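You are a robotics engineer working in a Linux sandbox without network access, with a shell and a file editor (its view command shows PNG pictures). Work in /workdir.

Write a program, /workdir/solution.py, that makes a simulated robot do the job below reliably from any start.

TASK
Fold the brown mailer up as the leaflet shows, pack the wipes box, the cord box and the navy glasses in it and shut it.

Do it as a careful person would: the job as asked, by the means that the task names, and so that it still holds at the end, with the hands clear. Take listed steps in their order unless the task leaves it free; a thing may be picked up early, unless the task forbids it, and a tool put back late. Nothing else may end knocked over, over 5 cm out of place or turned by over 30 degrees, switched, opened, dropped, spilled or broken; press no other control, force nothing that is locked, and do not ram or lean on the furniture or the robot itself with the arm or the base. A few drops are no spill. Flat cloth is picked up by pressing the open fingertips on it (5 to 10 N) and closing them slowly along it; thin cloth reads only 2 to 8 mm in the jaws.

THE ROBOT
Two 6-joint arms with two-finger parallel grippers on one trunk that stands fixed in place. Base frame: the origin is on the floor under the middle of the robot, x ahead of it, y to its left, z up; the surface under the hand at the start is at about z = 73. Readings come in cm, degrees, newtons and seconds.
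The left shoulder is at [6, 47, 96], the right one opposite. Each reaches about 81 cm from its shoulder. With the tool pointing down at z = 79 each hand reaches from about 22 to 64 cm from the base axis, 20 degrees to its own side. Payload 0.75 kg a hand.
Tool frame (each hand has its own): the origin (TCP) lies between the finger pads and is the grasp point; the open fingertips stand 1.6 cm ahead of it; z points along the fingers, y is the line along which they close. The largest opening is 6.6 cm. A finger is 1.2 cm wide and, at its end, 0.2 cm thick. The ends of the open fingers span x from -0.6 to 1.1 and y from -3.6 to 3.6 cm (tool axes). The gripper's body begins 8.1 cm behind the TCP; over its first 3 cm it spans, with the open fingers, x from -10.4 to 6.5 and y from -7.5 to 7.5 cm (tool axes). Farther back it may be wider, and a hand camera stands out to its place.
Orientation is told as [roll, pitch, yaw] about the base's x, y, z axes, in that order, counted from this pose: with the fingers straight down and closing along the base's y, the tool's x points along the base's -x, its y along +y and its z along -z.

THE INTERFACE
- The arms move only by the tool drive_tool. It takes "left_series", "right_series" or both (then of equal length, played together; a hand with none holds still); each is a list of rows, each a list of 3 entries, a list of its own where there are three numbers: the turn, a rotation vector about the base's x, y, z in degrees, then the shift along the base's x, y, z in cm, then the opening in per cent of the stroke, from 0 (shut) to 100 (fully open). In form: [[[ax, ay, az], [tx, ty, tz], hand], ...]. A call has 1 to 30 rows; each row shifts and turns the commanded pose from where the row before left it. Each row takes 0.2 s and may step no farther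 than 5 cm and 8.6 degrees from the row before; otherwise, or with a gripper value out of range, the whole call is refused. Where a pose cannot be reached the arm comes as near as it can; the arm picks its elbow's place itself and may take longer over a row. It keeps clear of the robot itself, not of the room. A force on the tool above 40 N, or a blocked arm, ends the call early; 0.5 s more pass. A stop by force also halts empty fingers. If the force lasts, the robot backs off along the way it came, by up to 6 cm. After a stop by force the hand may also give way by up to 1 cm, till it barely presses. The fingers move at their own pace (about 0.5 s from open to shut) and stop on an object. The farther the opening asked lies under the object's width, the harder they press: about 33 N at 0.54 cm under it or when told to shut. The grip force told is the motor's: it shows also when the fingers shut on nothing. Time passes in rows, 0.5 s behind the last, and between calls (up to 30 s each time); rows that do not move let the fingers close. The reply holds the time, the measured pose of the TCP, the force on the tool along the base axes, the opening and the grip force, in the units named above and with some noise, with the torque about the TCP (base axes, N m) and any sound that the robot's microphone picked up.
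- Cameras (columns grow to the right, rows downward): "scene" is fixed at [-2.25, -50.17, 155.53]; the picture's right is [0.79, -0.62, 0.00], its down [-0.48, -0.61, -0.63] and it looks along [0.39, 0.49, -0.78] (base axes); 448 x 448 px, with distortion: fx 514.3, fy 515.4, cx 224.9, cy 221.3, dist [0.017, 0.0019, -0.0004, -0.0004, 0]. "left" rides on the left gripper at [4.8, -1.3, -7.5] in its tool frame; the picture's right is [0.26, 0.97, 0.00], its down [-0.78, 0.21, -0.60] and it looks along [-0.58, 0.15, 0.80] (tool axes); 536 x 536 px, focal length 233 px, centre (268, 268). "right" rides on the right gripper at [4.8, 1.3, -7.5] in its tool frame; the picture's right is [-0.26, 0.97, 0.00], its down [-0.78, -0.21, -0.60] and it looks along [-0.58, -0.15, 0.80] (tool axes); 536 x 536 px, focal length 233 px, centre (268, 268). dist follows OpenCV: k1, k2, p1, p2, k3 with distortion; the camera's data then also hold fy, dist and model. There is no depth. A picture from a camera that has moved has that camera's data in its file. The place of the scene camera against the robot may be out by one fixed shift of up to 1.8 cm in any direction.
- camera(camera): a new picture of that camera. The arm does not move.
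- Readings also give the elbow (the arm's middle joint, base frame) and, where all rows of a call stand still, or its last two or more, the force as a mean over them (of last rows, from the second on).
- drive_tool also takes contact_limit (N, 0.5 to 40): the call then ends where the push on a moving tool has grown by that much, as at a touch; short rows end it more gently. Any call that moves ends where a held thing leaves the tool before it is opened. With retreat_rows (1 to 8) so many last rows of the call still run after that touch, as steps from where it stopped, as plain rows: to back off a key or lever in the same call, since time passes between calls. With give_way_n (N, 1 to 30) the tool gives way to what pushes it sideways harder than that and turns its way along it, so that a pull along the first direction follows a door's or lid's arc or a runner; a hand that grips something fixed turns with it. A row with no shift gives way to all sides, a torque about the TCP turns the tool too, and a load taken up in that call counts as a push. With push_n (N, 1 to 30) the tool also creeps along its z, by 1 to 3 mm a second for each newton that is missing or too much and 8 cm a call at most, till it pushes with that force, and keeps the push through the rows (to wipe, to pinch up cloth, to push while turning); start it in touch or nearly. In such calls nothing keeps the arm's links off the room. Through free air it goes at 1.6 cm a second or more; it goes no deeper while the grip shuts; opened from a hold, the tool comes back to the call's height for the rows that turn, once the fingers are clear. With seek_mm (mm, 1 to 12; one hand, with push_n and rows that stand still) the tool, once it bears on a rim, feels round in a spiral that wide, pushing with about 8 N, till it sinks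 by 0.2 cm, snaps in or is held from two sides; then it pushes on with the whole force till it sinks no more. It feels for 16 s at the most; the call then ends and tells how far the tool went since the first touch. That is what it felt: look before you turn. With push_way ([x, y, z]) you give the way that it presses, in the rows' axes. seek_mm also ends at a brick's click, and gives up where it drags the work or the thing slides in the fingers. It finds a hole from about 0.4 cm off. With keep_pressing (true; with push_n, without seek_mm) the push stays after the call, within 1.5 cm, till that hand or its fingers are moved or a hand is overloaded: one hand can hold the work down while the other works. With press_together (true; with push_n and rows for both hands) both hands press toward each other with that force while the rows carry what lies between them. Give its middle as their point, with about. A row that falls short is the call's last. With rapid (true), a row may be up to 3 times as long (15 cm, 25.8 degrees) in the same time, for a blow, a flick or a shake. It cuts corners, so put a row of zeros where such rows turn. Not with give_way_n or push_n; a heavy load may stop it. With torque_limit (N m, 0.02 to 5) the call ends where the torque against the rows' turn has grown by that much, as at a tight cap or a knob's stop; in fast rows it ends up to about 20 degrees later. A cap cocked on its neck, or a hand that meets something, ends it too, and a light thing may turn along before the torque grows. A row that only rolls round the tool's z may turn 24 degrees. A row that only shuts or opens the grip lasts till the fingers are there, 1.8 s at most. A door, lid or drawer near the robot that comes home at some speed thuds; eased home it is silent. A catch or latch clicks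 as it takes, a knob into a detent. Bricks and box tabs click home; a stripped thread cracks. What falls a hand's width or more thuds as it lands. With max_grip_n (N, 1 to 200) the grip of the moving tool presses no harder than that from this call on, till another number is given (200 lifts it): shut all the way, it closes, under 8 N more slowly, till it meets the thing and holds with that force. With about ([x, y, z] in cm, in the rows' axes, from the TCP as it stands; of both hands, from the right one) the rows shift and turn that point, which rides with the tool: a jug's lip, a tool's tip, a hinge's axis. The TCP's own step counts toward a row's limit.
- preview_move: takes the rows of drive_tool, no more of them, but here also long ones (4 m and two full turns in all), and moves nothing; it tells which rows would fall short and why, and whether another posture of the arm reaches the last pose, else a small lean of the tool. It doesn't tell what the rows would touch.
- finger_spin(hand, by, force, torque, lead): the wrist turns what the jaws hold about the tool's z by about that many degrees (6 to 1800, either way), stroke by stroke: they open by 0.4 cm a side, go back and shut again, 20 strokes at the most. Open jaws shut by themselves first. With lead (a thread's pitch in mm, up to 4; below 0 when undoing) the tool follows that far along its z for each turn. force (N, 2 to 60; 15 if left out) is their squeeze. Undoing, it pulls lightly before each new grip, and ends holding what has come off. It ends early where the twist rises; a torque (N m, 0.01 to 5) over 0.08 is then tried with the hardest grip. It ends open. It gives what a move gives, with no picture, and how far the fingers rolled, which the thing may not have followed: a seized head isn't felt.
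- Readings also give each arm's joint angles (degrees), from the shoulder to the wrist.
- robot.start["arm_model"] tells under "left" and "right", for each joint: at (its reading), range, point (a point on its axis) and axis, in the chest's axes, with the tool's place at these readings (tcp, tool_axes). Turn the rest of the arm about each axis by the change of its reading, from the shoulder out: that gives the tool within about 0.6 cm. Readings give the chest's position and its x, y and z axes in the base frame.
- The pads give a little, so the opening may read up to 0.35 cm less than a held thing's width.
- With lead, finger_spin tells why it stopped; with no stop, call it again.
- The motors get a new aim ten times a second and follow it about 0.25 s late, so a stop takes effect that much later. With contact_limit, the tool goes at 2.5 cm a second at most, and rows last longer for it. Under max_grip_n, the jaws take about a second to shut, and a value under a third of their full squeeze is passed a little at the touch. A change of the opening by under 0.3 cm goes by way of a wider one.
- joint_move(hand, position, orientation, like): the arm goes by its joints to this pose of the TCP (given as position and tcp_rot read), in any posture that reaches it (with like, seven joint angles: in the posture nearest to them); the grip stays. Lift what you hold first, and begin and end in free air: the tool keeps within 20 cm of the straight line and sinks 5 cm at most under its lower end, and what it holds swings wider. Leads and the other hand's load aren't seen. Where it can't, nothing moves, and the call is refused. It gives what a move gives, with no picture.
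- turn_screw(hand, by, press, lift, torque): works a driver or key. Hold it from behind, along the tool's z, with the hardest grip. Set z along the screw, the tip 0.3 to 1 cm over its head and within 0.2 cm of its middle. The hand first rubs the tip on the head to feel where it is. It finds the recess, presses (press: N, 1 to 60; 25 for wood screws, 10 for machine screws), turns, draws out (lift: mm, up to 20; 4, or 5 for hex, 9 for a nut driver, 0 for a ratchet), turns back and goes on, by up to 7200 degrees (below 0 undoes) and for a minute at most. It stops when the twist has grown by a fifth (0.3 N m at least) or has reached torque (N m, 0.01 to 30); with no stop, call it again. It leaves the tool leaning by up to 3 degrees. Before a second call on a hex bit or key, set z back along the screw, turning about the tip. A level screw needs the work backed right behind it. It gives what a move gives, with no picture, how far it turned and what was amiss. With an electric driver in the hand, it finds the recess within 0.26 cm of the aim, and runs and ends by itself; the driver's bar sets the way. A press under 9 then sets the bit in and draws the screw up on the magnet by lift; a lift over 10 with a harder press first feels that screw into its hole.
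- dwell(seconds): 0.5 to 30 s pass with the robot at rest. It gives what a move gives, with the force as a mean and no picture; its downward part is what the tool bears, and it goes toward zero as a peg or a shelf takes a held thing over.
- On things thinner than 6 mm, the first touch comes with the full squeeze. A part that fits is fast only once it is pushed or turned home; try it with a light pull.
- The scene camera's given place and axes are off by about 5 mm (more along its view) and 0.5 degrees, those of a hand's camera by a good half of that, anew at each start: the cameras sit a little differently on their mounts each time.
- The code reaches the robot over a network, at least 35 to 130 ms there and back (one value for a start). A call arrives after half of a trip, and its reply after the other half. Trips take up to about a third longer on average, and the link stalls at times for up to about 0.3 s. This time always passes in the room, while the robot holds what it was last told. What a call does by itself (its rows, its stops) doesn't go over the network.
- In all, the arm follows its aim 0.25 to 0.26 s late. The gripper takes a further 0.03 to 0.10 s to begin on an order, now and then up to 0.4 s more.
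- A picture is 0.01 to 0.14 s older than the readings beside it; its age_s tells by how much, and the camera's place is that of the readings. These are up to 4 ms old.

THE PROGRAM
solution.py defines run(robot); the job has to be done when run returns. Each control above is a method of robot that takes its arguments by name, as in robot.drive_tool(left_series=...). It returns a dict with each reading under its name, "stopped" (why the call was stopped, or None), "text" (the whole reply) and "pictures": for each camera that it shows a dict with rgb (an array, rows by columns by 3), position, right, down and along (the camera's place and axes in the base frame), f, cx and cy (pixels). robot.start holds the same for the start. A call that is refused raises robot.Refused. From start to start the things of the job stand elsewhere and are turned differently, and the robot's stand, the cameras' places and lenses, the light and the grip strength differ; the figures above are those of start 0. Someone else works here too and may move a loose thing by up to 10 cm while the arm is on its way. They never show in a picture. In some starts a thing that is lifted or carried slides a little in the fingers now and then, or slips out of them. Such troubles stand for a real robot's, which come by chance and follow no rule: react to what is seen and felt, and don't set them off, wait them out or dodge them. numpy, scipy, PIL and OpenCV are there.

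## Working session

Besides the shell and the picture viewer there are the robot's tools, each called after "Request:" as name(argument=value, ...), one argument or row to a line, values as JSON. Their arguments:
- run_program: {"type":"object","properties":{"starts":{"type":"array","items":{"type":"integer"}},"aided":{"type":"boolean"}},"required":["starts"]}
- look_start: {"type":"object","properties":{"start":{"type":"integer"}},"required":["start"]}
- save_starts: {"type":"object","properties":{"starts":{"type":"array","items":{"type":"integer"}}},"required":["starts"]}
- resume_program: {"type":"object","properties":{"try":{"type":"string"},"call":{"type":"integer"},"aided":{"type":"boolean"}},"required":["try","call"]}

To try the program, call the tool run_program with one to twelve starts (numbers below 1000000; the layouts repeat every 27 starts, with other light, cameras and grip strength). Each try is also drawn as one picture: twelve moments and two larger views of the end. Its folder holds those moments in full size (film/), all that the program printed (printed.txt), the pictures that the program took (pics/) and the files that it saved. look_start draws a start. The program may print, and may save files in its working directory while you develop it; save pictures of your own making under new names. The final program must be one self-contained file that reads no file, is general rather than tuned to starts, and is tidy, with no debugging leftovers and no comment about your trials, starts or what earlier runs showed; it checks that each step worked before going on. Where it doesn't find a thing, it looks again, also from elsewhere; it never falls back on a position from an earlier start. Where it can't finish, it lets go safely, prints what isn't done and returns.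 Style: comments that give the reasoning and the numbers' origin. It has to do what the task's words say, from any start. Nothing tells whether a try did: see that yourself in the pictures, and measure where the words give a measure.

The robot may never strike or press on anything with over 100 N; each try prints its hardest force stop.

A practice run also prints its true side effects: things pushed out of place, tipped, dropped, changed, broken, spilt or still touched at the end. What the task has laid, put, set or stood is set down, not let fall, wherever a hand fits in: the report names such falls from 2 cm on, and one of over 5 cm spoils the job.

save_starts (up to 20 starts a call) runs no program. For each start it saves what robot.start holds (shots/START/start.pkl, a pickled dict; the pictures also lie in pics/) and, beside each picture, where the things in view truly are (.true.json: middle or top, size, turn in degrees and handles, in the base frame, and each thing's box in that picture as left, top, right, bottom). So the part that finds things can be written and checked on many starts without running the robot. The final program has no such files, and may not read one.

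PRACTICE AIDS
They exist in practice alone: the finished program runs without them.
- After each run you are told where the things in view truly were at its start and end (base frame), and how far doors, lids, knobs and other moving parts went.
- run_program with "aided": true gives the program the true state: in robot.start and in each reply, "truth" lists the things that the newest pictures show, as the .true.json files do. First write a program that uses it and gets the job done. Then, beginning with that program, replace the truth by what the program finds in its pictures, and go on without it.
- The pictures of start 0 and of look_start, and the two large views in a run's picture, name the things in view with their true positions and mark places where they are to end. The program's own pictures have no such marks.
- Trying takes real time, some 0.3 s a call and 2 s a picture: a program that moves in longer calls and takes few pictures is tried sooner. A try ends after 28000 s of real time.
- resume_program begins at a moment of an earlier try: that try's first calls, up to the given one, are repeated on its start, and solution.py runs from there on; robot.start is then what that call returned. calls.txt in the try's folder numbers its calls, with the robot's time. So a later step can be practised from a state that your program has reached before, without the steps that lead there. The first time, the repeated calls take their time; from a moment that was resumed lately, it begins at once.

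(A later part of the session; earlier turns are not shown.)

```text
truly, parts that move: navy glasses right temple turns from 88 (shut) to 0 (open) degrees: 87.6 at the start, 87.4 to 87.7 on the way, 87.6 at the end; brown mailer left outer wall turns from 90 (shut) to 0 (open) degrees: -0 at the start, -0.1 to 90.3 on the way, 89.6 at the end; navy glasses left temple turns from 85 (shut) to 0 (open) degrees: 85 at the start, 84.6 to 85 on the way, 85 at the end; brown mailer left back ear turns from 90 (shut) to 0 (open) degrees: 0 at the start, -75.9 to 155.1 on the way, 89.5 at the end; brown mailer left wall top turns from 90 (shut) to 0 (open) degrees: -0 at the start, -1.1 to 99.1 on the way, 90.9 at the end; brown mailer left inner wall turns from 90 (shut) to 0 (open) degrees: -0 at the start, -0 to 108.9 on the way, 88.5 at the end; brown mailer right inner wall turns from 90 (shut) to 0 (open) degrees: -0 at the start, -0.2 to 107.2 on the way, 96.1 at the end; brown mailer left front ear turns from 90 (shut) to 0 (open) degrees: -0 at the start, -75.3 to 172 on the way, 89.5 at the end
The mailer is folded, packed and shut.

start 154: the program ran to its end; ended at 1168 s after 572 calls; force stops 0; side effects: none; picture: runs/093_start154/film.png
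truly, at the start (base frame, cm): brown mailer middle [36.2, 0.2, 73.1], turned -59.0 degrees; wipes box middle [62.2, -20.8, 73.8], turned -98.0 degrees; brown mailer inside top [36.5, 0.4, 73.3], turned -59.0 degrees; cord box middle [53.9, 32.4, 73.8], turned -155.0 degrees; navy glasses middle [40.0, -29.0, 74.3], turned 27.0 degrees; navy glasses right temple middle [39.2, -28.5, 73.8], turned to 87.6 degrees (shut 88.0, open 0.0); brown mailer right inner wall middle [46.5, -16.8, 73.1], turned to -0.0 degrees (shut 90.0, open 0.0); navy glasses left temple middle [40.0, -28.0, 73.2], turned to 85.0 degrees (shut 85.0, open 0.0); brown mailer right wall top middle [44.7, -13.9, 73.1], turned to -0.0 degrees (shut 90.0, open 0.0); brown mailer right front ear middle [35.3, -14.1, 73.1], turned to -0.0 degrees (shut 90.0, open 0.0); brown mailer right outer wall middle [42.9, -10.9, 73.1], turned to -0.0 degrees (shut 90.0, open 0.0); brown mailer left outer wall middle [29.5, 11.3, 73.1], turned to -0.0 degrees (shut 90.0, open 0.0); brown mailer left back ear middle [37.1, 14.5, 73.1], turned to 0.0 degrees (shut 90.0, open 0.0); brown mailer left wall top middle [27.7, 14.3, 73.1], turned to -0.0 degrees (shut 90.0, open 0.0); brown mailer right back ear middle [49.2, -5.7, 73.1], turned to 0.0 degrees (shut 90.0, open 0.0); brown mailer left inner wall middle [25.9, 17.2, 73.1], turned to -0.0 degrees (shut 90.0, open 0.0)
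truly, at the end (base frame, cm): brown mailer right wall top middle [40.0, -6.7, 79.4], turned to 93.9 degrees (shut 90.0, open 0.0); brown mailer left wall top middle [39.0, 12.3, 79.4], turned to 93.8 degrees (shut 90.0, open 0.0); brown mailer right outer wall middle [40.1, -7.0, 76.3], turned to 89.6 degrees (shut 90.0, open 0.0); brown mailer right front ear middle [36.9, -6.9, 76.3], turned to 89.5 degrees (shut 90.0, open 0.0); brown mailer right lid wing middle [40.1, -5.5, 76.9], turned to 98.8 degrees (shut 90.0, open 0.0); brown mailer left outer wall middle [38.9, 12.7, 76.3], turned to 89.6 degrees (shut 90.0, open 0.0); brown mailer left lid wing middle [39.2, 11.2, 76.9], turned to 97.3 degrees (shut 90.0, open 0.0); brown mailer right inner wall middle [40.0, -6.3, 76.3], turned to 85.4 degrees (shut 90.0, open 0.0); brown mailer left inner wall middle [39.0, 11.9, 76.3], turned to 85.5 degrees (shut 90.0, open 0.0); brown mailer left front ear middle [35.8, 12.1, 76.3], turned to 89.6 degrees (shut 90.0, open 0.0); brown mailer lid middle [39.5, 2.8, 79.2], turned to 91.4 degrees (shut 90.0, open 0.0); brown mailer tuck flap middle [34.6, 2.5, 76.2], turned to 88.0 degrees (shut 90.0, open 0.0); brown mailer front wall middle [34.1, 2.5, 76.3], turned to 84.7 degrees (shut 90.0, open 0.0); brown mailer back wall middle [44.6, 3.1, 76.3], turned to 91.2 degrees (shut 90.0, open 0.0); sun stick middle [31.3, -41.5, 74.2], turned -94.0 degrees; orange sunglasses middle [39.6, -44.9, 73.9], turned -87.0 degrees
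truly, parts that move: navy glasses right temple turns from 88 (shut) to 0 (open) degrees: 87.6 at the start, 87.5 to 87.7 on the way, 87.6 at the end; brown mailer right inner wall turns from 90 (shut) to 0 (open) degrees: -0 at the start, -0 to 110.1 on the way, 85.4 at the end; navy glasses left temple turns from 85 (shut) to 0 (open) degrees: 85 at the start, 84.7 to 85 on the way, 85 at the end; brown mailer right wall top turns from 90 (shut) to 0 (open) degrees: -0 at the start, -1.1 to 99.5 on the way, 93.9 at the end; brown mailer right front ear turns from 90 (shut) to 0 (open) degrees: -0 at the start, -76.9 to 172 on the way, 89.5 at the end; brown mailer right outer wall turns from 90 (shut) to 0 (open) degrees: -0 at the start, -0.5 to 90.4 on the way, 89.6 at the end; brown mailer left outer wall turns from 90 (shut) to 0 (open) degrees: -0 at the start, -0.1 to 90.3 on the way, 89.6 at the end; brown mailer left back ear turns from 90 (shut) to 0 (open) degrees: 0 at the start, -76.2 to 162.2 on the way, 89.5 at the end
The mailer is folded, packed and shut.

start 155: the program ran to its end; ended at 1162 s after 596 calls; force stops 6, the hardest at 58 N; side effects: none; picture: runs/093_start155/film.png
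truly, at the start (base frame, cm): brown mailer middle [32.7, 4.1, 73.1], turned -59.0 degrees; wipes box middle [56.0, -20.4, 73.8], turned 2.0 degrees; brown mailer inside top [33.0, 4.3, 73.3], turned -59.0 degrees; cord box middle [47.3, 30.8, 73.8], turned -144.0 degrees; navy glasses middle [31.4, -23.0, 74.3], turned 32.0 degrees; brown mailer left back ear middle [33.7, 18.4, 73.1], turned to 0.0 degrees (shut 90.0, open 0.0); brown mailer left outer wall middle [26.1, 15.3, 73.1], turned to -0.0 degrees (shut 90.0, open 0.0); brown mailer back wall middle [39.9, 8.3, 73.1], turned to -0.0 degrees (shut 90.0, open 0.0); brown mailer left wall top middle [24.3, 18.3, 73.1], turned to -0.0 degrees (shut 90.0, open 0.0); navy glasses right temple middle [30.5, -22.5, 73.8], turned to 87.6 degrees (shut 88.0, open 0.0); navy glasses left temple middle [31.3, -22.0, 73.2], turned to 85.0 degrees (shut 85.0, open 0.0); brown mailer left lid wing middle [41.2, 21.9, 73.1], turned to 0.0 degrees (shut 90.0, open 0.0); brown mailer right front ear middle [31.7, -10.2, 73.1], turned to -0.0 degrees (shut 90.0, open 0.0); brown mailer left inner wall middle [22.6, 21.2, 73.1], turned to -0.0 degrees (shut 90.0, open 0.0); brown mailer left front ear middle [19.7, 10.1, 73.1], turned to -0.0 degrees (shut 90.0, open 0.0); brown mailer lid middle [46.8, 12.5, 73.1], turned to -0.0 degrees (shut 90.0, open 0.0)
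truly, at the end (base frame, cm): brown mailer middle [38.6, 2.8, 73.1], turned -89.0 degrees; wipes box middle [38.5, -0.3, 74.1], turned 1.0 degrees; brown mailer inside top [39.0, 2.8, 73.3], turned -89.0 degrees; cord box middle [38.3, 6.2, 74.1], turned 1.0 degrees; navy glasses middle [31.1, -29.3, 74.3], turned 2.0 degrees; brown mailer left lid wing middle [45.4, 14.0, 84.1], turned to 1.0 degrees (shut 90.0, open 0.0); brown mailer right lid wing middle [46.0, -8.1, 84.1], turned to 0.0 degrees (shut 90.0, open 0.0); navy glasses right temple middle [30.5, -28.5, 73.8], turned to 87.7 degrees (shut 88.0, open 0.0); navy glasses left temple middle [31.5, -28.4, 73.2], turned to 85.0 degrees (shut 85.0, open 0.0); brown mailer left wall top middle [38.3, 12.3, 79.4], turned to 94.5 degrees (shut 90.0, open 0.0); brown mailer right wall top middle [38.8, -6.8, 79.4], turned to 94.8 degrees (shut 90.0, open 0.0); orange sunglasses middle [34.6, -39.9, 73.9], turned -87.0 degrees; brown mailer left outer wall middle [38.3, 12.6, 76.3], turned to 89.6 degrees (shut 90.0, open 0.0); brown mailer right outer wall middle [38.8, -7.1, 76.3], turned to 89.6 degrees (shut 90.0, open 0.0); sun stick middle [26.3, -36.5, 74.2], turned -95.0 degrees; blue tray middle [49.5, -40.0, 74.7], turned -90.0 degrees
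truly, parts that move: brown mailer left back ear turns from 90 (shut) to 0 (open) degrees: 0 at the start, -74.6 to 156.9 on the way, 89.4 at the end; brown mailer left outer wall turns from 90 (shut) to 0 (open) degrees: -0 at the start, -0.1 to 90 on the way, 89.6 at the end; brown mailer back wall turns from 90 (shut) to 0 (open) degrees: -0 at the start, -0 to 161.7 on the way, 88.3 at the end; brown mailer left wall top turns from 90 (shut) to 0 (open) degrees: -0 at the start, -0.1 to 98.6 on the way, 94.5 at the end; navy glasses right temple turns from 88 (shut) to 0 (open) degrees: 87.6 at the start, 87.5 to 87.7 on the way, 87.7 at the end; navy glasses left temple turns from 85 (shut) to 0 (open) degrees: 85 at the start, 84.9 to 85 on the way, 85 at the end; brown mailer left lid wing turns from 90 (shut) to 0 (open) degrees: 0 at the start, 0 to 8.7 on the way, 1 at the end; brown mailer right front ear turns from 90 (shut) to 0 (open) degrees: -0 at the start, -75.1 to 172 on the way, 89.5 at the end
Stopped because the step 'pack' failed 6 times. Not done: packing the navy glasses, shutting the lid.

start 156: the program ran to its end; ended at 1184 s after 579 calls; force stops 0; side effects: none; picture: runs/093_start156/film.png
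truly, at the start (base frame, cm): brown mailer middle [27.1, -0.9, 73.1], turned -107.0 degrees; wipes box middle [54.3, -26.0, 73.8], turned -55.0 degrees; brown mailer inside top [27.5, -1.0, 73.3], turned -107.0 degrees; cord box middle [54.0, 27.2, 73.8], turned 122.0 degrees; navy glasses middle [31.2, -33.4, 74.3], turned 30.0 degrees; brown mailer right lid wing middle [39.6, -16.3, 73.1], turned to 0.0 degrees (shut 90.0, open 0.0); brown mailer right back ear middle [31.5, -14.5, 73.1], turned to 0.0 degrees (shut 90.0, open 0.0); brown mailer left back ear middle [38.4, 7.9, 73.1], turned to 0.0 degrees (shut 90.0, open 0.0); brown mailer left outer wall middle [31.0, 11.5, 73.1], turned to -0.0 degrees (shut 90.0, open 0.0); brown mailer back wall middle [35.1, -3.4, 73.1], turned to -0.0 degrees (shut 90.0, open 0.0); brown mailer left wall top middle [32.0, 14.8, 73.1], turned to -0.0 degrees (shut 90.0, open 0.0); navy glasses right temple middle [30.3, -33.0, 73.8], turned to 87.6 degrees (shut 88.0, open 0.0); brown mailer lid middle [42.8, -5.8, 73.1], turned to -0.0 degrees (shut 90.0, open 0.0); navy glasses left temple middle [31.1, -32.5, 73.2], turned to 85.0 degrees (shut 85.0, open 0.0); brown mailer right outer wall middle [23.3, -13.3, 73.1], turned to -0.0 degrees (shut 90.0, open 0.0); brown mailer right wall top middle [22.3, -16.7, 73.1], turned to -0.0 degrees (shut 90.0, open 0.0)
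truly, at the end (base frame, cm): brown mailer right wall top middle [39.0, -8.3, 79.4], turned to 93.9 degrees (shut 90.0, open 0.0); brown mailer left wall top middle [39.0, 10.8, 79.4], turned to 93.6 degrees (shut 90.0, open 0.0); brown mailer right outer wall middle [39.0, -8.6, 76.3], turned to 89.6 degrees (shut 90.0, open 0.0); brown mailer right lid wing middle [39.2, -7.1, 76.9], turned to 98.4 degrees (shut 90.0, open 0.0); brown mailer left lid wing middle [39.2, 10.0, 76.9], turned to 89.8 degrees (shut 90.0, open 0.0); brown mailer left outer wall middle [39.0, 11.1, 76.3], turned to 89.6 degrees (shut 90.0, open 0.0); brown mailer right inner wall middle [39.0, -7.9, 76.3], turned to 85.4 degrees (shut 90.0, open 0.0); brown mailer right front ear middle [35.9, -8.3, 76.4], turned to 89.4 degrees (shut 90.0, open 0.0); brown mailer left inner wall middle [39.0, 10.4, 76.3], turned to 85.8 degrees (shut 90.0, open 0.0); brown mailer left front ear middle [35.9, 10.8, 76.4], turned to 89.5 degrees (shut 90.0, open 0.0); brown mailer lid middle [39.1, 1.3, 79.2], turned to 91.4 degrees (shut 90.0, open 0.0); brown mailer back wall middle [44.1, 1.3, 76.3], turned to 91.2 degrees (shut 90.0, open 0.0); brown mailer tuck flap middle [34.1, 1.3, 76.2], turned to 88.0 degrees (shut 90.0, open 0.0); brown mailer front wall middle [33.6, 1.3, 76.3], turned to 84.6 degrees (shut 90.0, open 0.0); leaflet middle [70.2, 2.2, 86.3], turned -90.0 degrees; blue tray middle [44.5, -50.0, 74.7], turned -90.0 degrees
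truly, parts that move: brown mailer right lid wing turns from 90 (shut) to 0 (open) degrees: 0 at the start, 0 to 172 on the way, 98.4 at the end; brown mailer right back ear turns from 90 (shut) to 0 (open) degrees: 0 at the start, -75.8 to 154.9 on the way, 89.5 at the end; brown mailer left back ear turns from 90 (shut) to 0 (open) degrees: 0 at the start, -75.8 to 162.5 on the way, 89.5 at the end; brown mailer left outer wall turns from 90 (shut) to 0 (open) degrees: -0 at the start, -0.1 to 90.1 on the way, 89.6 at the end; brown mailer back wall turns from 90 (shut) to 0 (open) degrees: -0 at the start, -0 to 162 on the way, 91.2 at the end; brown mailer left wall top turns from 90 (shut) to 0 (open) degrees: -0 at the start, -0.4 to 98.8 on the way, 93.6 at the end; navy glasses right temple turns from 88 (shut) to 0 (open) degrees: 87.6 at the start, 87.5 to 87.7 on the way, 87.6 at the end; brown mailer lid turns from 90 (shut) to 0 (open) degrees: -0 at the start, -47.2 to 91.5 on the way, 91.4 at the end
The mailer is folded, packed and shut.

start 157: the program ran to its end; ended at 1211 s after 587 calls; force stops 0; side effects: none; picture: runs/093_start157/film.png
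truly, at the start (base frame, cm): brown mailer middle [32.2, 3.0, 73.1], turned -88.0 degrees; wipes box middle [45.3, -19.0, 73.8], turned 71.0 degrees; brown mailer inside top [32.6, 3.0, 73.3], turned -88.0 degrees; cord box middle [54.5, 27.9, 73.8], turned 144.0 degrees; navy glasses middle [37.5, -29.1, 74.3], turned -8.0 degrees; brown mailer right wall top middle [32.9, -13.5, 73.1], turned to -0.0 degrees (shut 90.0, open 0.0); brown mailer right outer wall middle [32.8, -10.0, 73.1], turned to -0.0 degrees (shut 90.0, open 0.0); brown mailer right inner wall middle [33.0, -16.9, 73.1], turned to -0.0 degrees (shut 90.0, open 0.0); brown mailer right back ear middle [40.9, -8.4, 73.1], turned to 0.0 degrees (shut 90.0, open 0.0); brown mailer right front ear middle [24.6, -9.1, 73.1], turned to -0.0 degrees (shut 90.0, open 0.0); navy glasses right temple middle [37.1, -28.2, 73.8], turned to 87.6 degrees (shut 88.0, open 0.0); navy glasses left temple middle [38.1, -28.3, 73.2], turned to 85.0 degrees (shut 85.0, open 0.0); brown mailer right lid wing middle [49.1, -7.3, 73.1], turned to 0.0 degrees (shut 90.0, open 0.0); brown mailer back wall middle [40.5, 3.3, 73.1], turned to -0.0 degrees (shut 90.0, open 0.0); brown mailer front wall middle [23.9, 2.6, 73.1], turned to 0.0 degrees (shut 90.0, open 0.0); brown mailer left outer wall middle [31.7, 16.0, 73.1], turned to -0.0 degrees (shut 90.0, open 0.0)
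truly, at the end (base frame, cm): brown mailer left wall top middle [40.4, 12.6, 79.4], turned to 94.7 degrees (shut 90.0, open 0.0); brown mailer right wall top middle [40.7, -6.4, 79.4], turned to 94.4 degrees (shut 90.0, open 0.0); brown mailer left outer wall middle [40.4, 12.9, 76.3], turned to 89.6 degrees (shut 90.0, open 0.0); brown mailer right outer wall middle [40.7, -6.8, 76.3], turned to 89.6 degrees (shut 90.0, open 0.0); brown mailer left lid wing middle [40.5, 11.5, 76.9], turned to 96.7 degrees (shut 90.0, open 0.0); brown mailer right lid wing middle [40.8, -5.3, 76.9], turned to 97.5 degrees (shut 90.0, open 0.0); brown mailer right front ear middle [37.6, -6.5, 76.3], turned to 89.5 degrees (shut 90.0, open 0.0); brown mailer left inner wall middle [40.4, 12.2, 76.3], turned to 84.6 degrees (shut 90.0, open 0.0); brown mailer left front ear middle [37.2, 12.5, 76.3], turned to 89.5 degrees (shut 90.0, open 0.0); brown mailer right inner wall middle [40.7, -6.0, 76.3], turned to 84.9 degrees (shut 90.0, open 0.0); brown mailer lid middle [40.6, 3.1, 79.2], turned to 91.5 degrees (shut 90.0, open 0.0); brown mailer tuck flap middle [35.6, 3.0, 76.2], turned to 88.0 degrees (shut 90.0, open 0.0); brown mailer front wall middle [35.1, 3.0, 76.3], turned to 85.0 degrees (shut 90.0, open 0.0); brown mailer back wall middle [45.6, 3.2, 76.3], turned to 91.2 degrees (shut 90.0, open 0.0); sun stick middle [26.3, -41.5, 74.2], turned -94.0 degrees; orange sunglasses middle [34.6, -44.9, 73.9], turned -87.0 degrees
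truly, parts that move: brown mailer right wall top turns from 90 (shut) to 0 (open) degrees: -0 at the start, -1 to 98.5 on the way, 94.4 at the end; brown mailer right outer wall turns from 90 (shut) to 0 (open) degrees: -0 at the start, -0.5 to 90.3 on the way, 89.6 at the end; brown mailer right inner wall turns from 90 (shut) to 0 (open) degrees: -0 at the start, -0 to 109.2 on the way, 84.9 at the end; brown mailer right back ear turns from 90 (shut) to 0 (open) degrees: 0 at the start, -75.4 to 161 on the way, 89.5 at the end; brown mailer right front ear turns from 90 (shut) to 0 (open) degrees: -0 at the start, -75.3 to 172 on the way, 89.5 at the end; navy glasses right temple turns from 88 (shut) to 0 (open) degrees: 87.6 at the start, 87.5 to 87.7 on the way, 87.6 at the end; navy glasses left temple turns from 85 (shut) to 0 (open) degrees: 85 at the start, 84.7 to 85 on the way, 85 at the end; brown mailer right lid wing turns from 90 (shut) to 0 (open) degrees: 0 at the start, 0 to 172 on the way, 97.5 at the end
The mailer is folded, packed and shut.

start 158: the program ran to its end; ended at 1286 s after 626 calls; force stops 0; side effects: none; picture: runs/093_start158/film.png
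truly, at the start (base frame, cm): brown mailer middle [35.5, 4.5, 73.1], turned -64.0 degrees; wipes box middle [56.5, -26.2, 73.8], turned 91.0 degrees; brown mailer inside top [35.8, 4.7, 73.3], turned -64.0 degrees; cord box middle [58.7, 28.7, 73.8], turned 92.0 degrees; navy glasses middle [29.5, -22.6, 74.3], turned -26.0 degrees; brown mailer left outer wall middle [29.8, 16.2, 73.1], turned to -0.0 degrees (shut 90.0, open 0.0); brown mailer left wall top middle [28.3, 19.4, 73.1], turned to -0.0 degrees (shut 90.0, open 0.0); brown mailer left back ear middle [37.7, 18.7, 73.1], turned to 0.0 degrees (shut 90.0, open 0.0); brown mailer left inner wall middle [26.9, 22.4, 73.1], turned to -0.0 degrees (shut 90.0, open 0.0); brown mailer right front ear middle [33.2, -9.6, 73.1], turned to -0.0 degrees (shut 90.0, open 0.0); brown mailer left front ear middle [23.0, 11.6, 73.1], turned to -0.0 degrees (shut 90.0, open 0.0); navy glasses right temple middle [29.4, -21.6, 73.8], turned to 87.6 degrees (shut 88.0, open 0.0); navy glasses left temple middle [30.2, -22.0, 73.2], turned to 85.0 degrees (shut 85.0, open 0.0); brown mailer front wall middle [28.0, 0.9, 73.1], turned to 0.0 degrees (shut 90.0, open 0.0); brown mailer back wall middle [43.0, 8.1, 73.1], turned to -0.0 degrees (shut 90.0, open 0.0); brown mailer left lid wing middle [45.5, 21.6, 73.1], turned to 0.0 degrees (shut 90.0, open 0.0)
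truly, at the end (base frame, cm): brown mailer left wall top middle [39.0, 17.1, 79.5], turned to 87.0 degrees (shut 90.0, open 0.0); brown mailer right wall top middle [39.4, -1.9, 79.4], turned to 92.7 degrees (shut 90.0, open 0.0); brown mailer left outer wall middle [39.0, 17.4, 76.3], turned to 89.6 degrees (shut 90.0, open 0.0); brown mailer left lid wing middle [39.1, 16.0, 76.9], turned to 97.4 degrees (shut 90.0, open 0.0); brown mailer left inner wall middle [39.0, 16.7, 76.4], turned to 92.3 degrees (shut 90.0, open 0.0); brown mailer right outer wall middle [39.4, -2.3, 76.3], turned to 89.6 degrees (shut 90.0, open 0.0); brown mailer left front ear middle [35.8, 17.0, 76.4], turned to 89.4 degrees (shut 90.0, open 0.0); brown mailer right lid wing middle [39.5, -0.8, 76.9], turned to 97.8 degrees (shut 90.0, open 0.0); brown mailer right inner wall middle [39.4, -1.6, 76.4], turned to 86.6 degrees (shut 90.0, open 0.0); brown mailer right front ear middle [36.2, -2.0, 76.4], turned to 89.4 degrees (shut 90.0, open 0.0); brown mailer lid middle [39.2, 7.6, 79.2], turned to 91.4 degrees (shut 90.0, open 0.0); brown mailer back wall middle [44.3, 7.7, 76.3], turned to 91.2 degrees (shut 90.0, open 0.0); brown mailer tuck flap middle [34.3, 7.5, 76.2], turned to 88.0 degrees (shut 90.0, open 0.0); brown mailer front wall middle [33.7, 7.5, 76.3], turned to 84.2 degrees (shut 90.0, open 0.0); leaflet middle [76.5, -4.6, 86.3], turned -91.0 degrees; sun stick middle [26.3, -46.5, 74.2], turned -94.0 degrees
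truly, parts that move: brown mailer left outer wall turns from 90 (shut) to 0 (open) degrees: -0 at the start, -0.1 to 90.1 on the way, 89.6 at the end; brown mailer left wall top turns from 90 (shut) to 0 (open) degrees: -0 at the start, -0.3 to 98.4 on the way, 87 at the end; brown mailer left back ear turns from 90 (shut) to 0 (open) degrees: 0 at the start, -74.5 to 160.1 on the way, 89.5 at the end; brown mailer left inner wall turns from 90 (shut) to 0 (open) degrees: -0 at the start, -0.1 to 109.7 on the way, 92.3 at the end; brown mailer right front ear turns from 90 (shut) to 0 (open) degrees: -0 at the start, -74.9 to 172 on the way, 89.4 at the end; brown mailer left front ear turns from 90 (shut) to 0 (open) degrees: -0 at the start, -74.9 to 172 on the way, 89.4 at the end; navy glasses right temple turns from 88 (shut) to 0 (open) degrees: 87.6 at the start, 87.4 to 87.6 on the way, 87.6 at the end; navy glasses left temple turns from 85 (shut) to 0 (open) degrees: 85 at the start, 84.7 to 85 on the way, 85 at the end
The mailer is folded, packed and shut.

start 159: the program ran to its end; ended at 1309 s after 657 calls; force stops 0; side effects: none; picture: runs/093_start159/film.png
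truly, at the start (base frame, cm): brown mailer middle [24.7, 6.8, 73.1], turned -90.0 degrees; wipes box middle [51.3, -16.0, 73.8], turned 146.0 degrees; brown mailer inside top [25.1, 6.8, 73.3], turned -90.0 degrees; cord box middle [42.2, 28.0, 73.8], turned -29.0 degrees; navy glasses middle [37.7, -18.1, 74.3], turned 19.0 degrees; navy glasses right temple middle [36.9, -17.5, 73.8], turned to 87.6 degrees (shut 88.0, open 0.0); brown mailer right back ear middle [32.8, -5.0, 73.1], turned to 0.0 degrees (shut 90.0, open 0.0); navy glasses left temple middle [37.8, -17.2, 73.2], turned to 85.0 degrees (shut 85.0, open 0.0); brown mailer right wall top middle [24.6, -9.7, 73.1], turned to -0.0 degrees (shut 90.0, open 0.0); brown mailer right inner wall middle [24.6, -13.1, 73.1], turned to -0.0 degrees (shut 90.0, open 0.0); brown mailer right outer wall middle [24.6, -6.2, 73.1], turned to -0.0 degrees (shut 90.0, open 0.0); brown mailer right lid wing middle [41.1, -4.3, 73.1], turned to 0.0 degrees (shut 90.0, open 0.0); brown mailer left lid wing middle [41.2, 17.7, 73.1], turned to 0.0 degrees (shut 90.0, open 0.0); brown mailer left back ear middle [32.9, 18.5, 73.1], turned to 0.0 degrees (shut 90.0, open 0.0); brown mailer right front ear middle [16.5, -4.9, 73.1], turned to -0.0 degrees (shut 90.0, open 0.0); brown mailer back wall middle [33.0, 6.7, 73.1], turned to -0.0 degrees (shut 90.0, open 0.0)
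truly, at the end (base frame, cm): brown mailer middle [38.7, -0.8, 73.1], turned -94.0 degrees; brown mailer right wall top middle [38.1, -10.3, 79.4], turned to 93.7 degrees (shut 90.0, open 0.0); brown mailer left wall top middle [39.4, 8.7, 79.4], turned to 94.0 degrees (shut 90.0, open 0.0); brown mailer right outer wall middle [38.1, -10.6, 76.3], turned to 89.6 degrees (shut 90.0, open 0.0); brown mailer left outer wall middle [39.4, 9.1, 76.3], turned to 89.6 degrees (shut 90.0, open 0.0); brown mailer right lid wing middle [38.3, -9.1, 76.9], turned to 98.5 degrees (shut 90.0, open 0.0); brown mailer left lid wing middle [39.4, 7.6, 76.9], turned to 97.2 degrees (shut 90.0, open 0.0); brown mailer right inner wall middle [38.1, -9.9, 76.3], turned to 85.6 degrees (shut 90.0, open 0.0); brown mailer left inner wall middle [39.3, 8.4, 76.3], turned to 85.3 degrees (shut 90.0, open 0.0); brown mailer lid middle [38.8, -0.8, 79.2], turned to 91.4 degrees (shut 90.0, open 0.0); brown mailer back wall middle [43.8, -1.1, 76.3], turned to 91.2 degrees (shut 90.0, open 0.0); brown mailer tuck flap middle [33.8, -0.4, 76.2], turned to 88.1 degrees (shut 90.0, open 0.0); brown mailer front wall middle [33.4, -0.4, 76.3], turned to 86.7 degrees (shut 90.0, open 0.0); orange sunglasses middle [29.6, -39.9, 73.9], turned -87.0 degrees; blue tray middle [46.1, -40.9, 74.7], turned -92.0 degrees; sun stick middle [21.3, -36.5, 74.2], turned -94.0 degrees
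truly, parts that move: navy glasses right temple turns from 88 (shut) to 0 (open) degrees: 87.6 at the start, 87.4 to 87.6 on the way, 87.6 at the end; brown mailer right back ear turns from 90 (shut) to 0 (open) degrees: 0 at the start, -75.6 to 164.9 on the way, 89.5 at the end; navy glasses left temple turns from 85 (shut) to 0 (open) degrees: 85 at the start, 84.6 to 85 on the way, 85 at the end; brown mailer right wall top turns from 90 (shut) to 0 (open) degrees: -0 at the start, -0.2 to 98.2 on the way, 93.7 at the end; brown mailer right inner wall turns from 90 (shut) to 0 (open) degrees: -0 at the start, -0.1 to 108.5 on the way, 85.6 at the end; brown mailer right outer wall turns from 90 (shut) to 0 (open) degrees: -0 at the start, -0.1 to 90.4 on the way, 89.6 at the end; brown mailer right lid wing turns from 90 (shut) to 0 (open) degrees: 0 at the start, 0 to 172 on the way, 98.5 at the end; brown mailer left lid wing turns from 90 (shut) to 0 (open) degrees: 0 at the start, -1.4 to 172 on the way, 97.2 at the end
The mailer is folded, packed and shut.

start 160: the program ran to its end; ended at 1185 s after 578 calls; force stops 0; side effects: none; picture: runs/093_start160/film.png
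truly, at the start (base frame, cm): brown mailer middle [26.0, 4.2, 73.1], turned -114.0 degrees; wipes box middle [47.3, -28.1, 73.8], turned 171.0 degrees; brown mailer inside top [26.4, 4.1, 73.3], turned -114.0 degrees; cord box middle [53.1, 21.9, 73.8], turned -31.0 degrees; navy glasses middle [31.2, -30.2, 74.3], turned 1.0 degrees; navy glasses right temple middle [30.7, -29.4, 73.8], turned to 87.6 degrees (shut 88.0, open 0.0); navy glasses left temple middle [31.7, -29.3, 73.2], turned to 85.0 degrees (shut 85.0, open 0.0); brown mailer right lid wing middle [36.7, -12.4, 73.1], turned to 0.0 degrees (shut 90.0, open 0.0); brown mailer left back ear middle [38.2, 11.7, 73.1], turned to 0.0 degrees (shut 90.0, open 0.0); brown mailer left outer wall middle [31.2, 16.1, 73.1], turned to -0.0 degrees (shut 90.0, open 0.0); brown mailer back wall middle [33.7, 0.9, 73.1], turned to -0.0 degrees (shut 90.0, open 0.0); brown mailer left wall top middle [32.6, 19.3, 73.1], turned to -0.0 degrees (shut 90.0, open 0.0); brown mailer right back ear middle [28.8, -9.8, 73.1], turned to 0.0 degrees (shut 90.0, open 0.0); brown mailer left lid wing middle [45.5, 7.7, 73.1], turned to 0.0 degrees (shut 90.0, open 0.0); brown mailer left inner wall middle [34.0, 22.4, 73.1], turned to -0.0 degrees (shut 90.0, open 0.0); brown mailer lid middle [41.1, -2.4, 73.1], turned to -0.0 degrees (shut 90.0, open 0.0)
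truly, at the end (base frame, cm): brown mailer left wall top middle [38.6, 10.4, 79.4], turned to 94.7 degrees (shut 90.0, open 0.0); brown mailer right wall top middle [38.7, -8.7, 79.4], turned to 94.2 degrees (shut 90.0, open 0.0); brown mailer left outer wall middle [38.6, 10.7, 76.3], turned to 89.6 degrees (shut 90.0, open 0.0); brown mailer left lid wing middle [38.7, 9.3, 76.9], turned to 95.2 degrees (shut 90.0, open 0.0); brown mailer left inner wall middle [38.6, 10.0, 76.3], turned to 84.6 degrees (shut 90.0, open 0.0); brown mailer right outer wall middle [38.7, -9.0, 76.3], turned to 89.6 degrees (shut 90.0, open 0.0); brown mailer left front ear middle [35.4, 10.3, 76.3], turned to 89.5 degrees (shut 90.0, open 0.0); brown mailer right lid wing middle [38.8, -7.5, 76.9], turned to 98.0 degrees (shut 90.0, open 0.0); brown mailer right inner wall middle [38.7, -8.3, 76.3], turned to 85.2 degrees (shut 90.0, open 0.0); brown mailer right front ear middle [35.5, -8.7, 76.3], turned to 89.5 degrees (shut 90.0, open 0.0); brown mailer lid middle [38.7, 0.8, 79.2], turned to 91.4 degrees (shut 90.0, open 0.0); brown mailer back wall middle [43.7, 0.9, 76.3], turned to 91.2 degrees (shut 90.0, open 0.0); brown mailer tuck flap middle [33.7, 0.8, 76.2], turned to 88.0 degrees (shut 90.0, open 0.0); brown mailer front wall middle [33.2, 0.8, 76.3], turned to 85.0 degrees (shut 90.0, open 0.0); leaflet middle [70.6, 0.3, 86.3], turned -89.0 degrees; blue tray middle [44.5, -50.0, 74.7], turned -90.0 degrees
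truly, parts that move: navy glasses right temple turns from 88 (shut) to 0 (open) degrees: 87.6 at the start, 87.5 to 87.7 on the way, 87.6 at the end; navy glasses left temple turns from 85 (shut) to 0 (open) degrees: 85 at the start, 84.7 to 85 on the way, 85 at the end; brown mailer right lid wing turns from 90 (shut) to 0 (open) degrees: 0 at the start, 0 to 172 on the way, 98 at the end; brown mailer left back ear turns from 90 (shut) to 0 (open) degrees: 0 at the start, -75.7 to 166.1 on the way, 89.5 at the end; brown mailer left outer wall turns from 90 (shut) to 0 (open) degrees: -0 at the start, -0.1 to 90 on the way, 89.6 at the end; brown mailer back wall turns from 90 (shut) to 0 (open) degrees: -0 at the start, -0 to 162 on the way, 91.2 at the end; brown mailer left wall top turns from 90 (shut) to 0 (open) degrees: -0 at the start, -0.1 to 98.4 on the way, 94.7 at the end; brown mailer right back ear turns from 90 (shut) to 0 (open) degrees: 0 at the start, -75.7 to 159.3 on the way, 89.5 at the end
The mailer is folded, packed and shut.

start 161: the program ran to its end; ended at 1286 s after 616 calls; force stops 0; side effects: none; picture: runs/093_start161/film.png
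truly, at the start (base frame, cm): brown mailer middle [33.1, -8.8, 73.1], turned -95.0 degrees; wipes box middle [58.1, -27.2, 73.8], turned -100.0 degrees; brown mailer inside top [33.5, -8.8, 73.3], turned -95.0 degrees; cord box middle [51.7, 14.1, 73.8], turned 41.0 degrees; navy glasses middle [41.6, -34.7, 74.3], turned 26.0 degrees; brown mailer left outer wall middle [34.4, 4.2, 73.1], turned to -0.0 degrees (shut 90.0, open 0.0); brown mailer left wall top middle [34.7, 7.6, 73.1], turned to -0.0 degrees (shut 90.0, open 0.0); brown mailer left back ear middle [42.4, 2.2, 73.1], turned to 0.0 degrees (shut 90.0, open 0.0); brown mailer left front ear middle [26.1, 3.7, 73.1], turned to -0.0 degrees (shut 90.0, open 0.0); brown mailer left inner wall middle [35.0, 11.0, 73.1], turned to -0.0 degrees (shut 90.0, open 0.0); navy glasses right temple middle [40.8, -34.2, 73.8], turned to 87.6 degrees (shut 88.0, open 0.0); navy glasses left temple middle [41.6, -33.7, 73.2], turned to 85.0 degrees (shut 85.0, open 0.0); brown mailer back wall middle [41.4, -9.5, 73.1], turned to -0.0 degrees (shut 90.0, open 0.0); brown mailer front wall middle [24.9, -8.0, 73.1], turned to 0.0 degrees (shut 90.0, open 0.0); brown mailer right inner wall middle [31.3, -28.6, 73.1], turned to -0.0 degrees (shut 90.0, open 0.0); brown mailer right wall top middle [31.6, -25.2, 73.1], turned to -0.0 degrees (shut 90.0, open 0.0)
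truly, at the end (base frame, cm): brown mailer left wall top middle [39.6, 10.1, 79.4], turned to 94.1 degrees (shut 90.0, open 0.0); brown mailer right wall top middle [39.9, -8.9, 79.5], turned to 90.3 degrees (shut 90.0, open 0.0); brown mailer left outer wall middle [39.6, 10.5, 76.3], turned to 89.6 degrees (shut 90.0, open 0.0); brown mailer left lid wing middle [39.7, 9.0, 76.9], turned to 96.7 degrees (shut 90.0, open 0.0); brown mailer right outer wall middle [39.9, -9.2, 76.3], turned to 89.6 degrees (shut 90.0, open 0.0); brown mailer right lid wing middle [40.0, -7.8, 76.9], turned to 98.0 degrees (shut 90.0, open 0.0); brown mailer left inner wall middle [39.6, 9.7, 76.3], turned to 85.2 degrees (shut 90.0, open 0.0); brown mailer right inner wall middle [39.9, -8.5, 76.4], turned to 89.0 degrees (shut 90.0, open 0.0); brown mailer left front ear middle [36.4, 10.1, 76.4], turned to 89.4 degrees (shut 90.0, open 0.0); brown mailer right front ear middle [36.7, -9.0, 76.4], turned to 89.4 degrees (shut 90.0, open 0.0); brown mailer lid middle [39.7, 0.6, 79.2], turned to 91.4 degrees (shut 90.0, open 0.0); brown mailer back wall middle [44.8, 0.7, 76.3], turned to 91.2 degrees (shut 90.0, open 0.0); brown mailer tuck flap middle [34.8, 0.5, 76.2], turned to 88.0 degrees (shut 90.0, open 0.0); brown mailer front wall middle [34.3, 0.5, 76.3], turned to 84.6 degrees (shut 90.0, open 0.0); leaflet middle [73.8, 1.4, 86.3], turned -88.0 degrees; sun stick middle [26.3, -51.5, 74.2], turned -94.0 degrees
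truly, parts that move: brown mailer left outer wall turns from 90 (shut) to 0 (open) degrees: -0 at the start, -0.1 to 90.4 on the way, 89.6 at the end; brown mailer left wall top turns from 90 (shut) to 0 (open) degrees: -0 at the start, -1 to 99.9 on the way, 94.1 at the end; brown mailer left back ear turns from 90 (shut) to 0 (open) degrees: 0 at the start, -75.7 to 159.3 on the way, 89.5 at the end; brown mailer left front ear turns from 90 (shut) to 0 (open) degrees: -0 at the start, -73.7 to 172 on the way, 89.4 at the end; brown mailer left inner wall turns from 90 (shut) to 0 (open) degrees: -0 at the start, -0 to 109.5 on the way, 85.2 at the end; navy glasses right temple turns from 88 (shut) to 0 (open) degrees: 87.6 at the start, 87.5 to 87.7 on the way, 87.6 at the end; navy glasses left temple turns from 85 (shut) to 0 (open) degrees: 85 at the start, 84.7 to 85 on the way, 85 at the end; brown mailer back wall turns from 90 (shut) to 0 (open) degrees: -0 at the start, -0 to 162 on the way, 91.2 at the end
The mailer is folded, packed and shut.

start 162: the program ran to its end; ended at 1247 s after 609 calls; force stops 0; side effects: none; picture: runs/093_start162/film.png
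truly, at the start (base frame, cm): brown mailer middle [28.3, -6.7, 73.1], turned -79.0 degrees; wipes box middle [59.6, -16.7, 73.8], turned 110.0 degrees; brown mailer inside top [28.7, -6.6, 73.3], turned -79.0 degrees; cord box middle [47.1, 19.2, 73.8], turned -152.0 degrees; navy glasses middle [34.8, -34.4, 74.3], turned 35.0 degrees; brown mailer left back ear middle [34.1, 6.4, 73.1], turned to 0.0 degrees (shut 90.0, open 0.0); navy glasses right temple middle [33.9, -34.0, 73.8], turned to 87.6 degrees (shut 88.0, open 0.0); navy glasses left temple middle [34.7, -33.4, 73.2], turned to 85.0 degrees (shut 85.0, open 0.0); brown mailer left lid wing middle [42.4, 7.2, 73.1], turned to 0.0 degrees (shut 90.0, open 0.0); brown mailer back wall middle [36.5, -5.1, 73.1], turned to -0.0 degrees (shut 90.0, open 0.0); brown mailer left outer wall middle [25.9, 6.1, 73.1], turned to -0.0 degrees (shut 90.0, open 0.0); brown mailer right inner wall middle [32.1, -26.2, 73.1], turned to -0.0 degrees (shut 90.0, open 0.0); brown mailer left wall top middle [25.2, 9.5, 73.1], turned to -0.0 degrees (shut 90.0, open 0.0); brown mailer lid middle [44.5, -3.6, 73.1], turned to -0.0 degrees (shut 90.0, open 0.0); brown mailer right wall top middle [31.4, -22.9, 73.1], turned to -0.0 degrees (shut 90.0, open 0.0); brown mailer left inner wall middle [24.6, 12.9, 73.1], turned to -0.0 degrees (shut 90.0, open 0.0)
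truly, at the end (base frame, cm): brown mailer left wall top middle [40.4, 11.1, 79.5], turned to 89.8 degrees (shut 90.0, open 0.0); brown mailer right wall top middle [40.6, -7.9, 79.4], turned to 92.3 degrees (shut 90.0, open 0.0); brown mailer left outer wall middle [40.4, 11.4, 76.3], turned to 89.6 degrees (shut 90.0, open 0.0); brown mailer left lid wing middle [40.5, 10.0, 76.9], turned to 97.3 degrees (shut 90.0, open 0.0); brown mailer right outer wall middle [40.6, -8.3, 76.3], turned to 89.6 degrees (shut 90.0, open 0.0); brown mailer left inner wall middle [40.4, 10.7, 76.4], turned to 89.5 degrees (shut 90.0, open 0.0); brown mailer right lid wing middle [40.8, -6.8, 76.9], turned to 99.1 degrees (shut 90.0, open 0.0); brown mailer left front ear middle [37.2, 11.0, 76.3], turned to 89.5 degrees (shut 90.0, open 0.0); brown mailer right inner wall middle [40.6, -7.6, 76.4], turned to 87.1 degrees (shut 90.0, open 0.0); brown mailer right front ear middle [37.5, -8.0, 76.3], turned to 89.6 degrees (shut 90.0, open 0.0); brown mailer lid middle [40.5, 1.6, 79.2], turned to 91.4 degrees (shut 90.0, open 0.0); brown mailer back wall middle [45.6, 1.7, 76.3], turned to 91.2 degrees (shut 90.0, open 0.0); brown mailer tuck flap middle [35.6, 1.5, 76.2], turned to 88.0 degrees (shut 90.0, open 0.0); brown mailer front wall middle [35.1, 1.5, 76.3], turned to 85.0 degrees (shut 90.0, open 0.0); leaflet middle [76.5, 1.7, 86.3], turned -90.0 degrees; sun stick middle [26.3, -51.5, 74.2], turned -94.0 degrees
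truly, parts that move: brown mailer left back ear turns from 90 (shut) to 0 (open) degrees: 0 at the start, -75.3 to 162.9 on the way, 89.5 at the end; navy glasses right temple turns from 88 (shut) to 0 (open) degrees: 87.6 at the start, 87.5 to 87.7 on the way, 87.6 at the end; navy glasses left temple turns from 85 (shut) to 0 (open) degrees: 85 at the start, 84.7 to 85 on the way, 85 at the end; brown mailer left lid wing turns from 90 (shut) to 0 (open) degrees: 0 at the start, -0.2 to 172 on the way, 97.3 at the end; brown mailer back wall turns from 90 (shut) to 0 (open) degrees: -0 at the start, -0 to 161.9 on the way, 91.2 at the end; brown mailer left outer wall turns from 90 (shut) to 0 (open) degrees: -0 at the start, -0.1 to 90.4 on the way, 89.6 at the end; brown mailer right inner wall turns from 90 (shut) to 0 (open) degrees: -0 at the start, -0 to 111.3 on the way, 87.1 at the end; brown mailer left wall top turns from 90 (shut) to 0 (open) degrees: -0 at the start, -0.2 to 99.4 on the way, 89.8 at the end
The mailer is folded, packed and shut.
```

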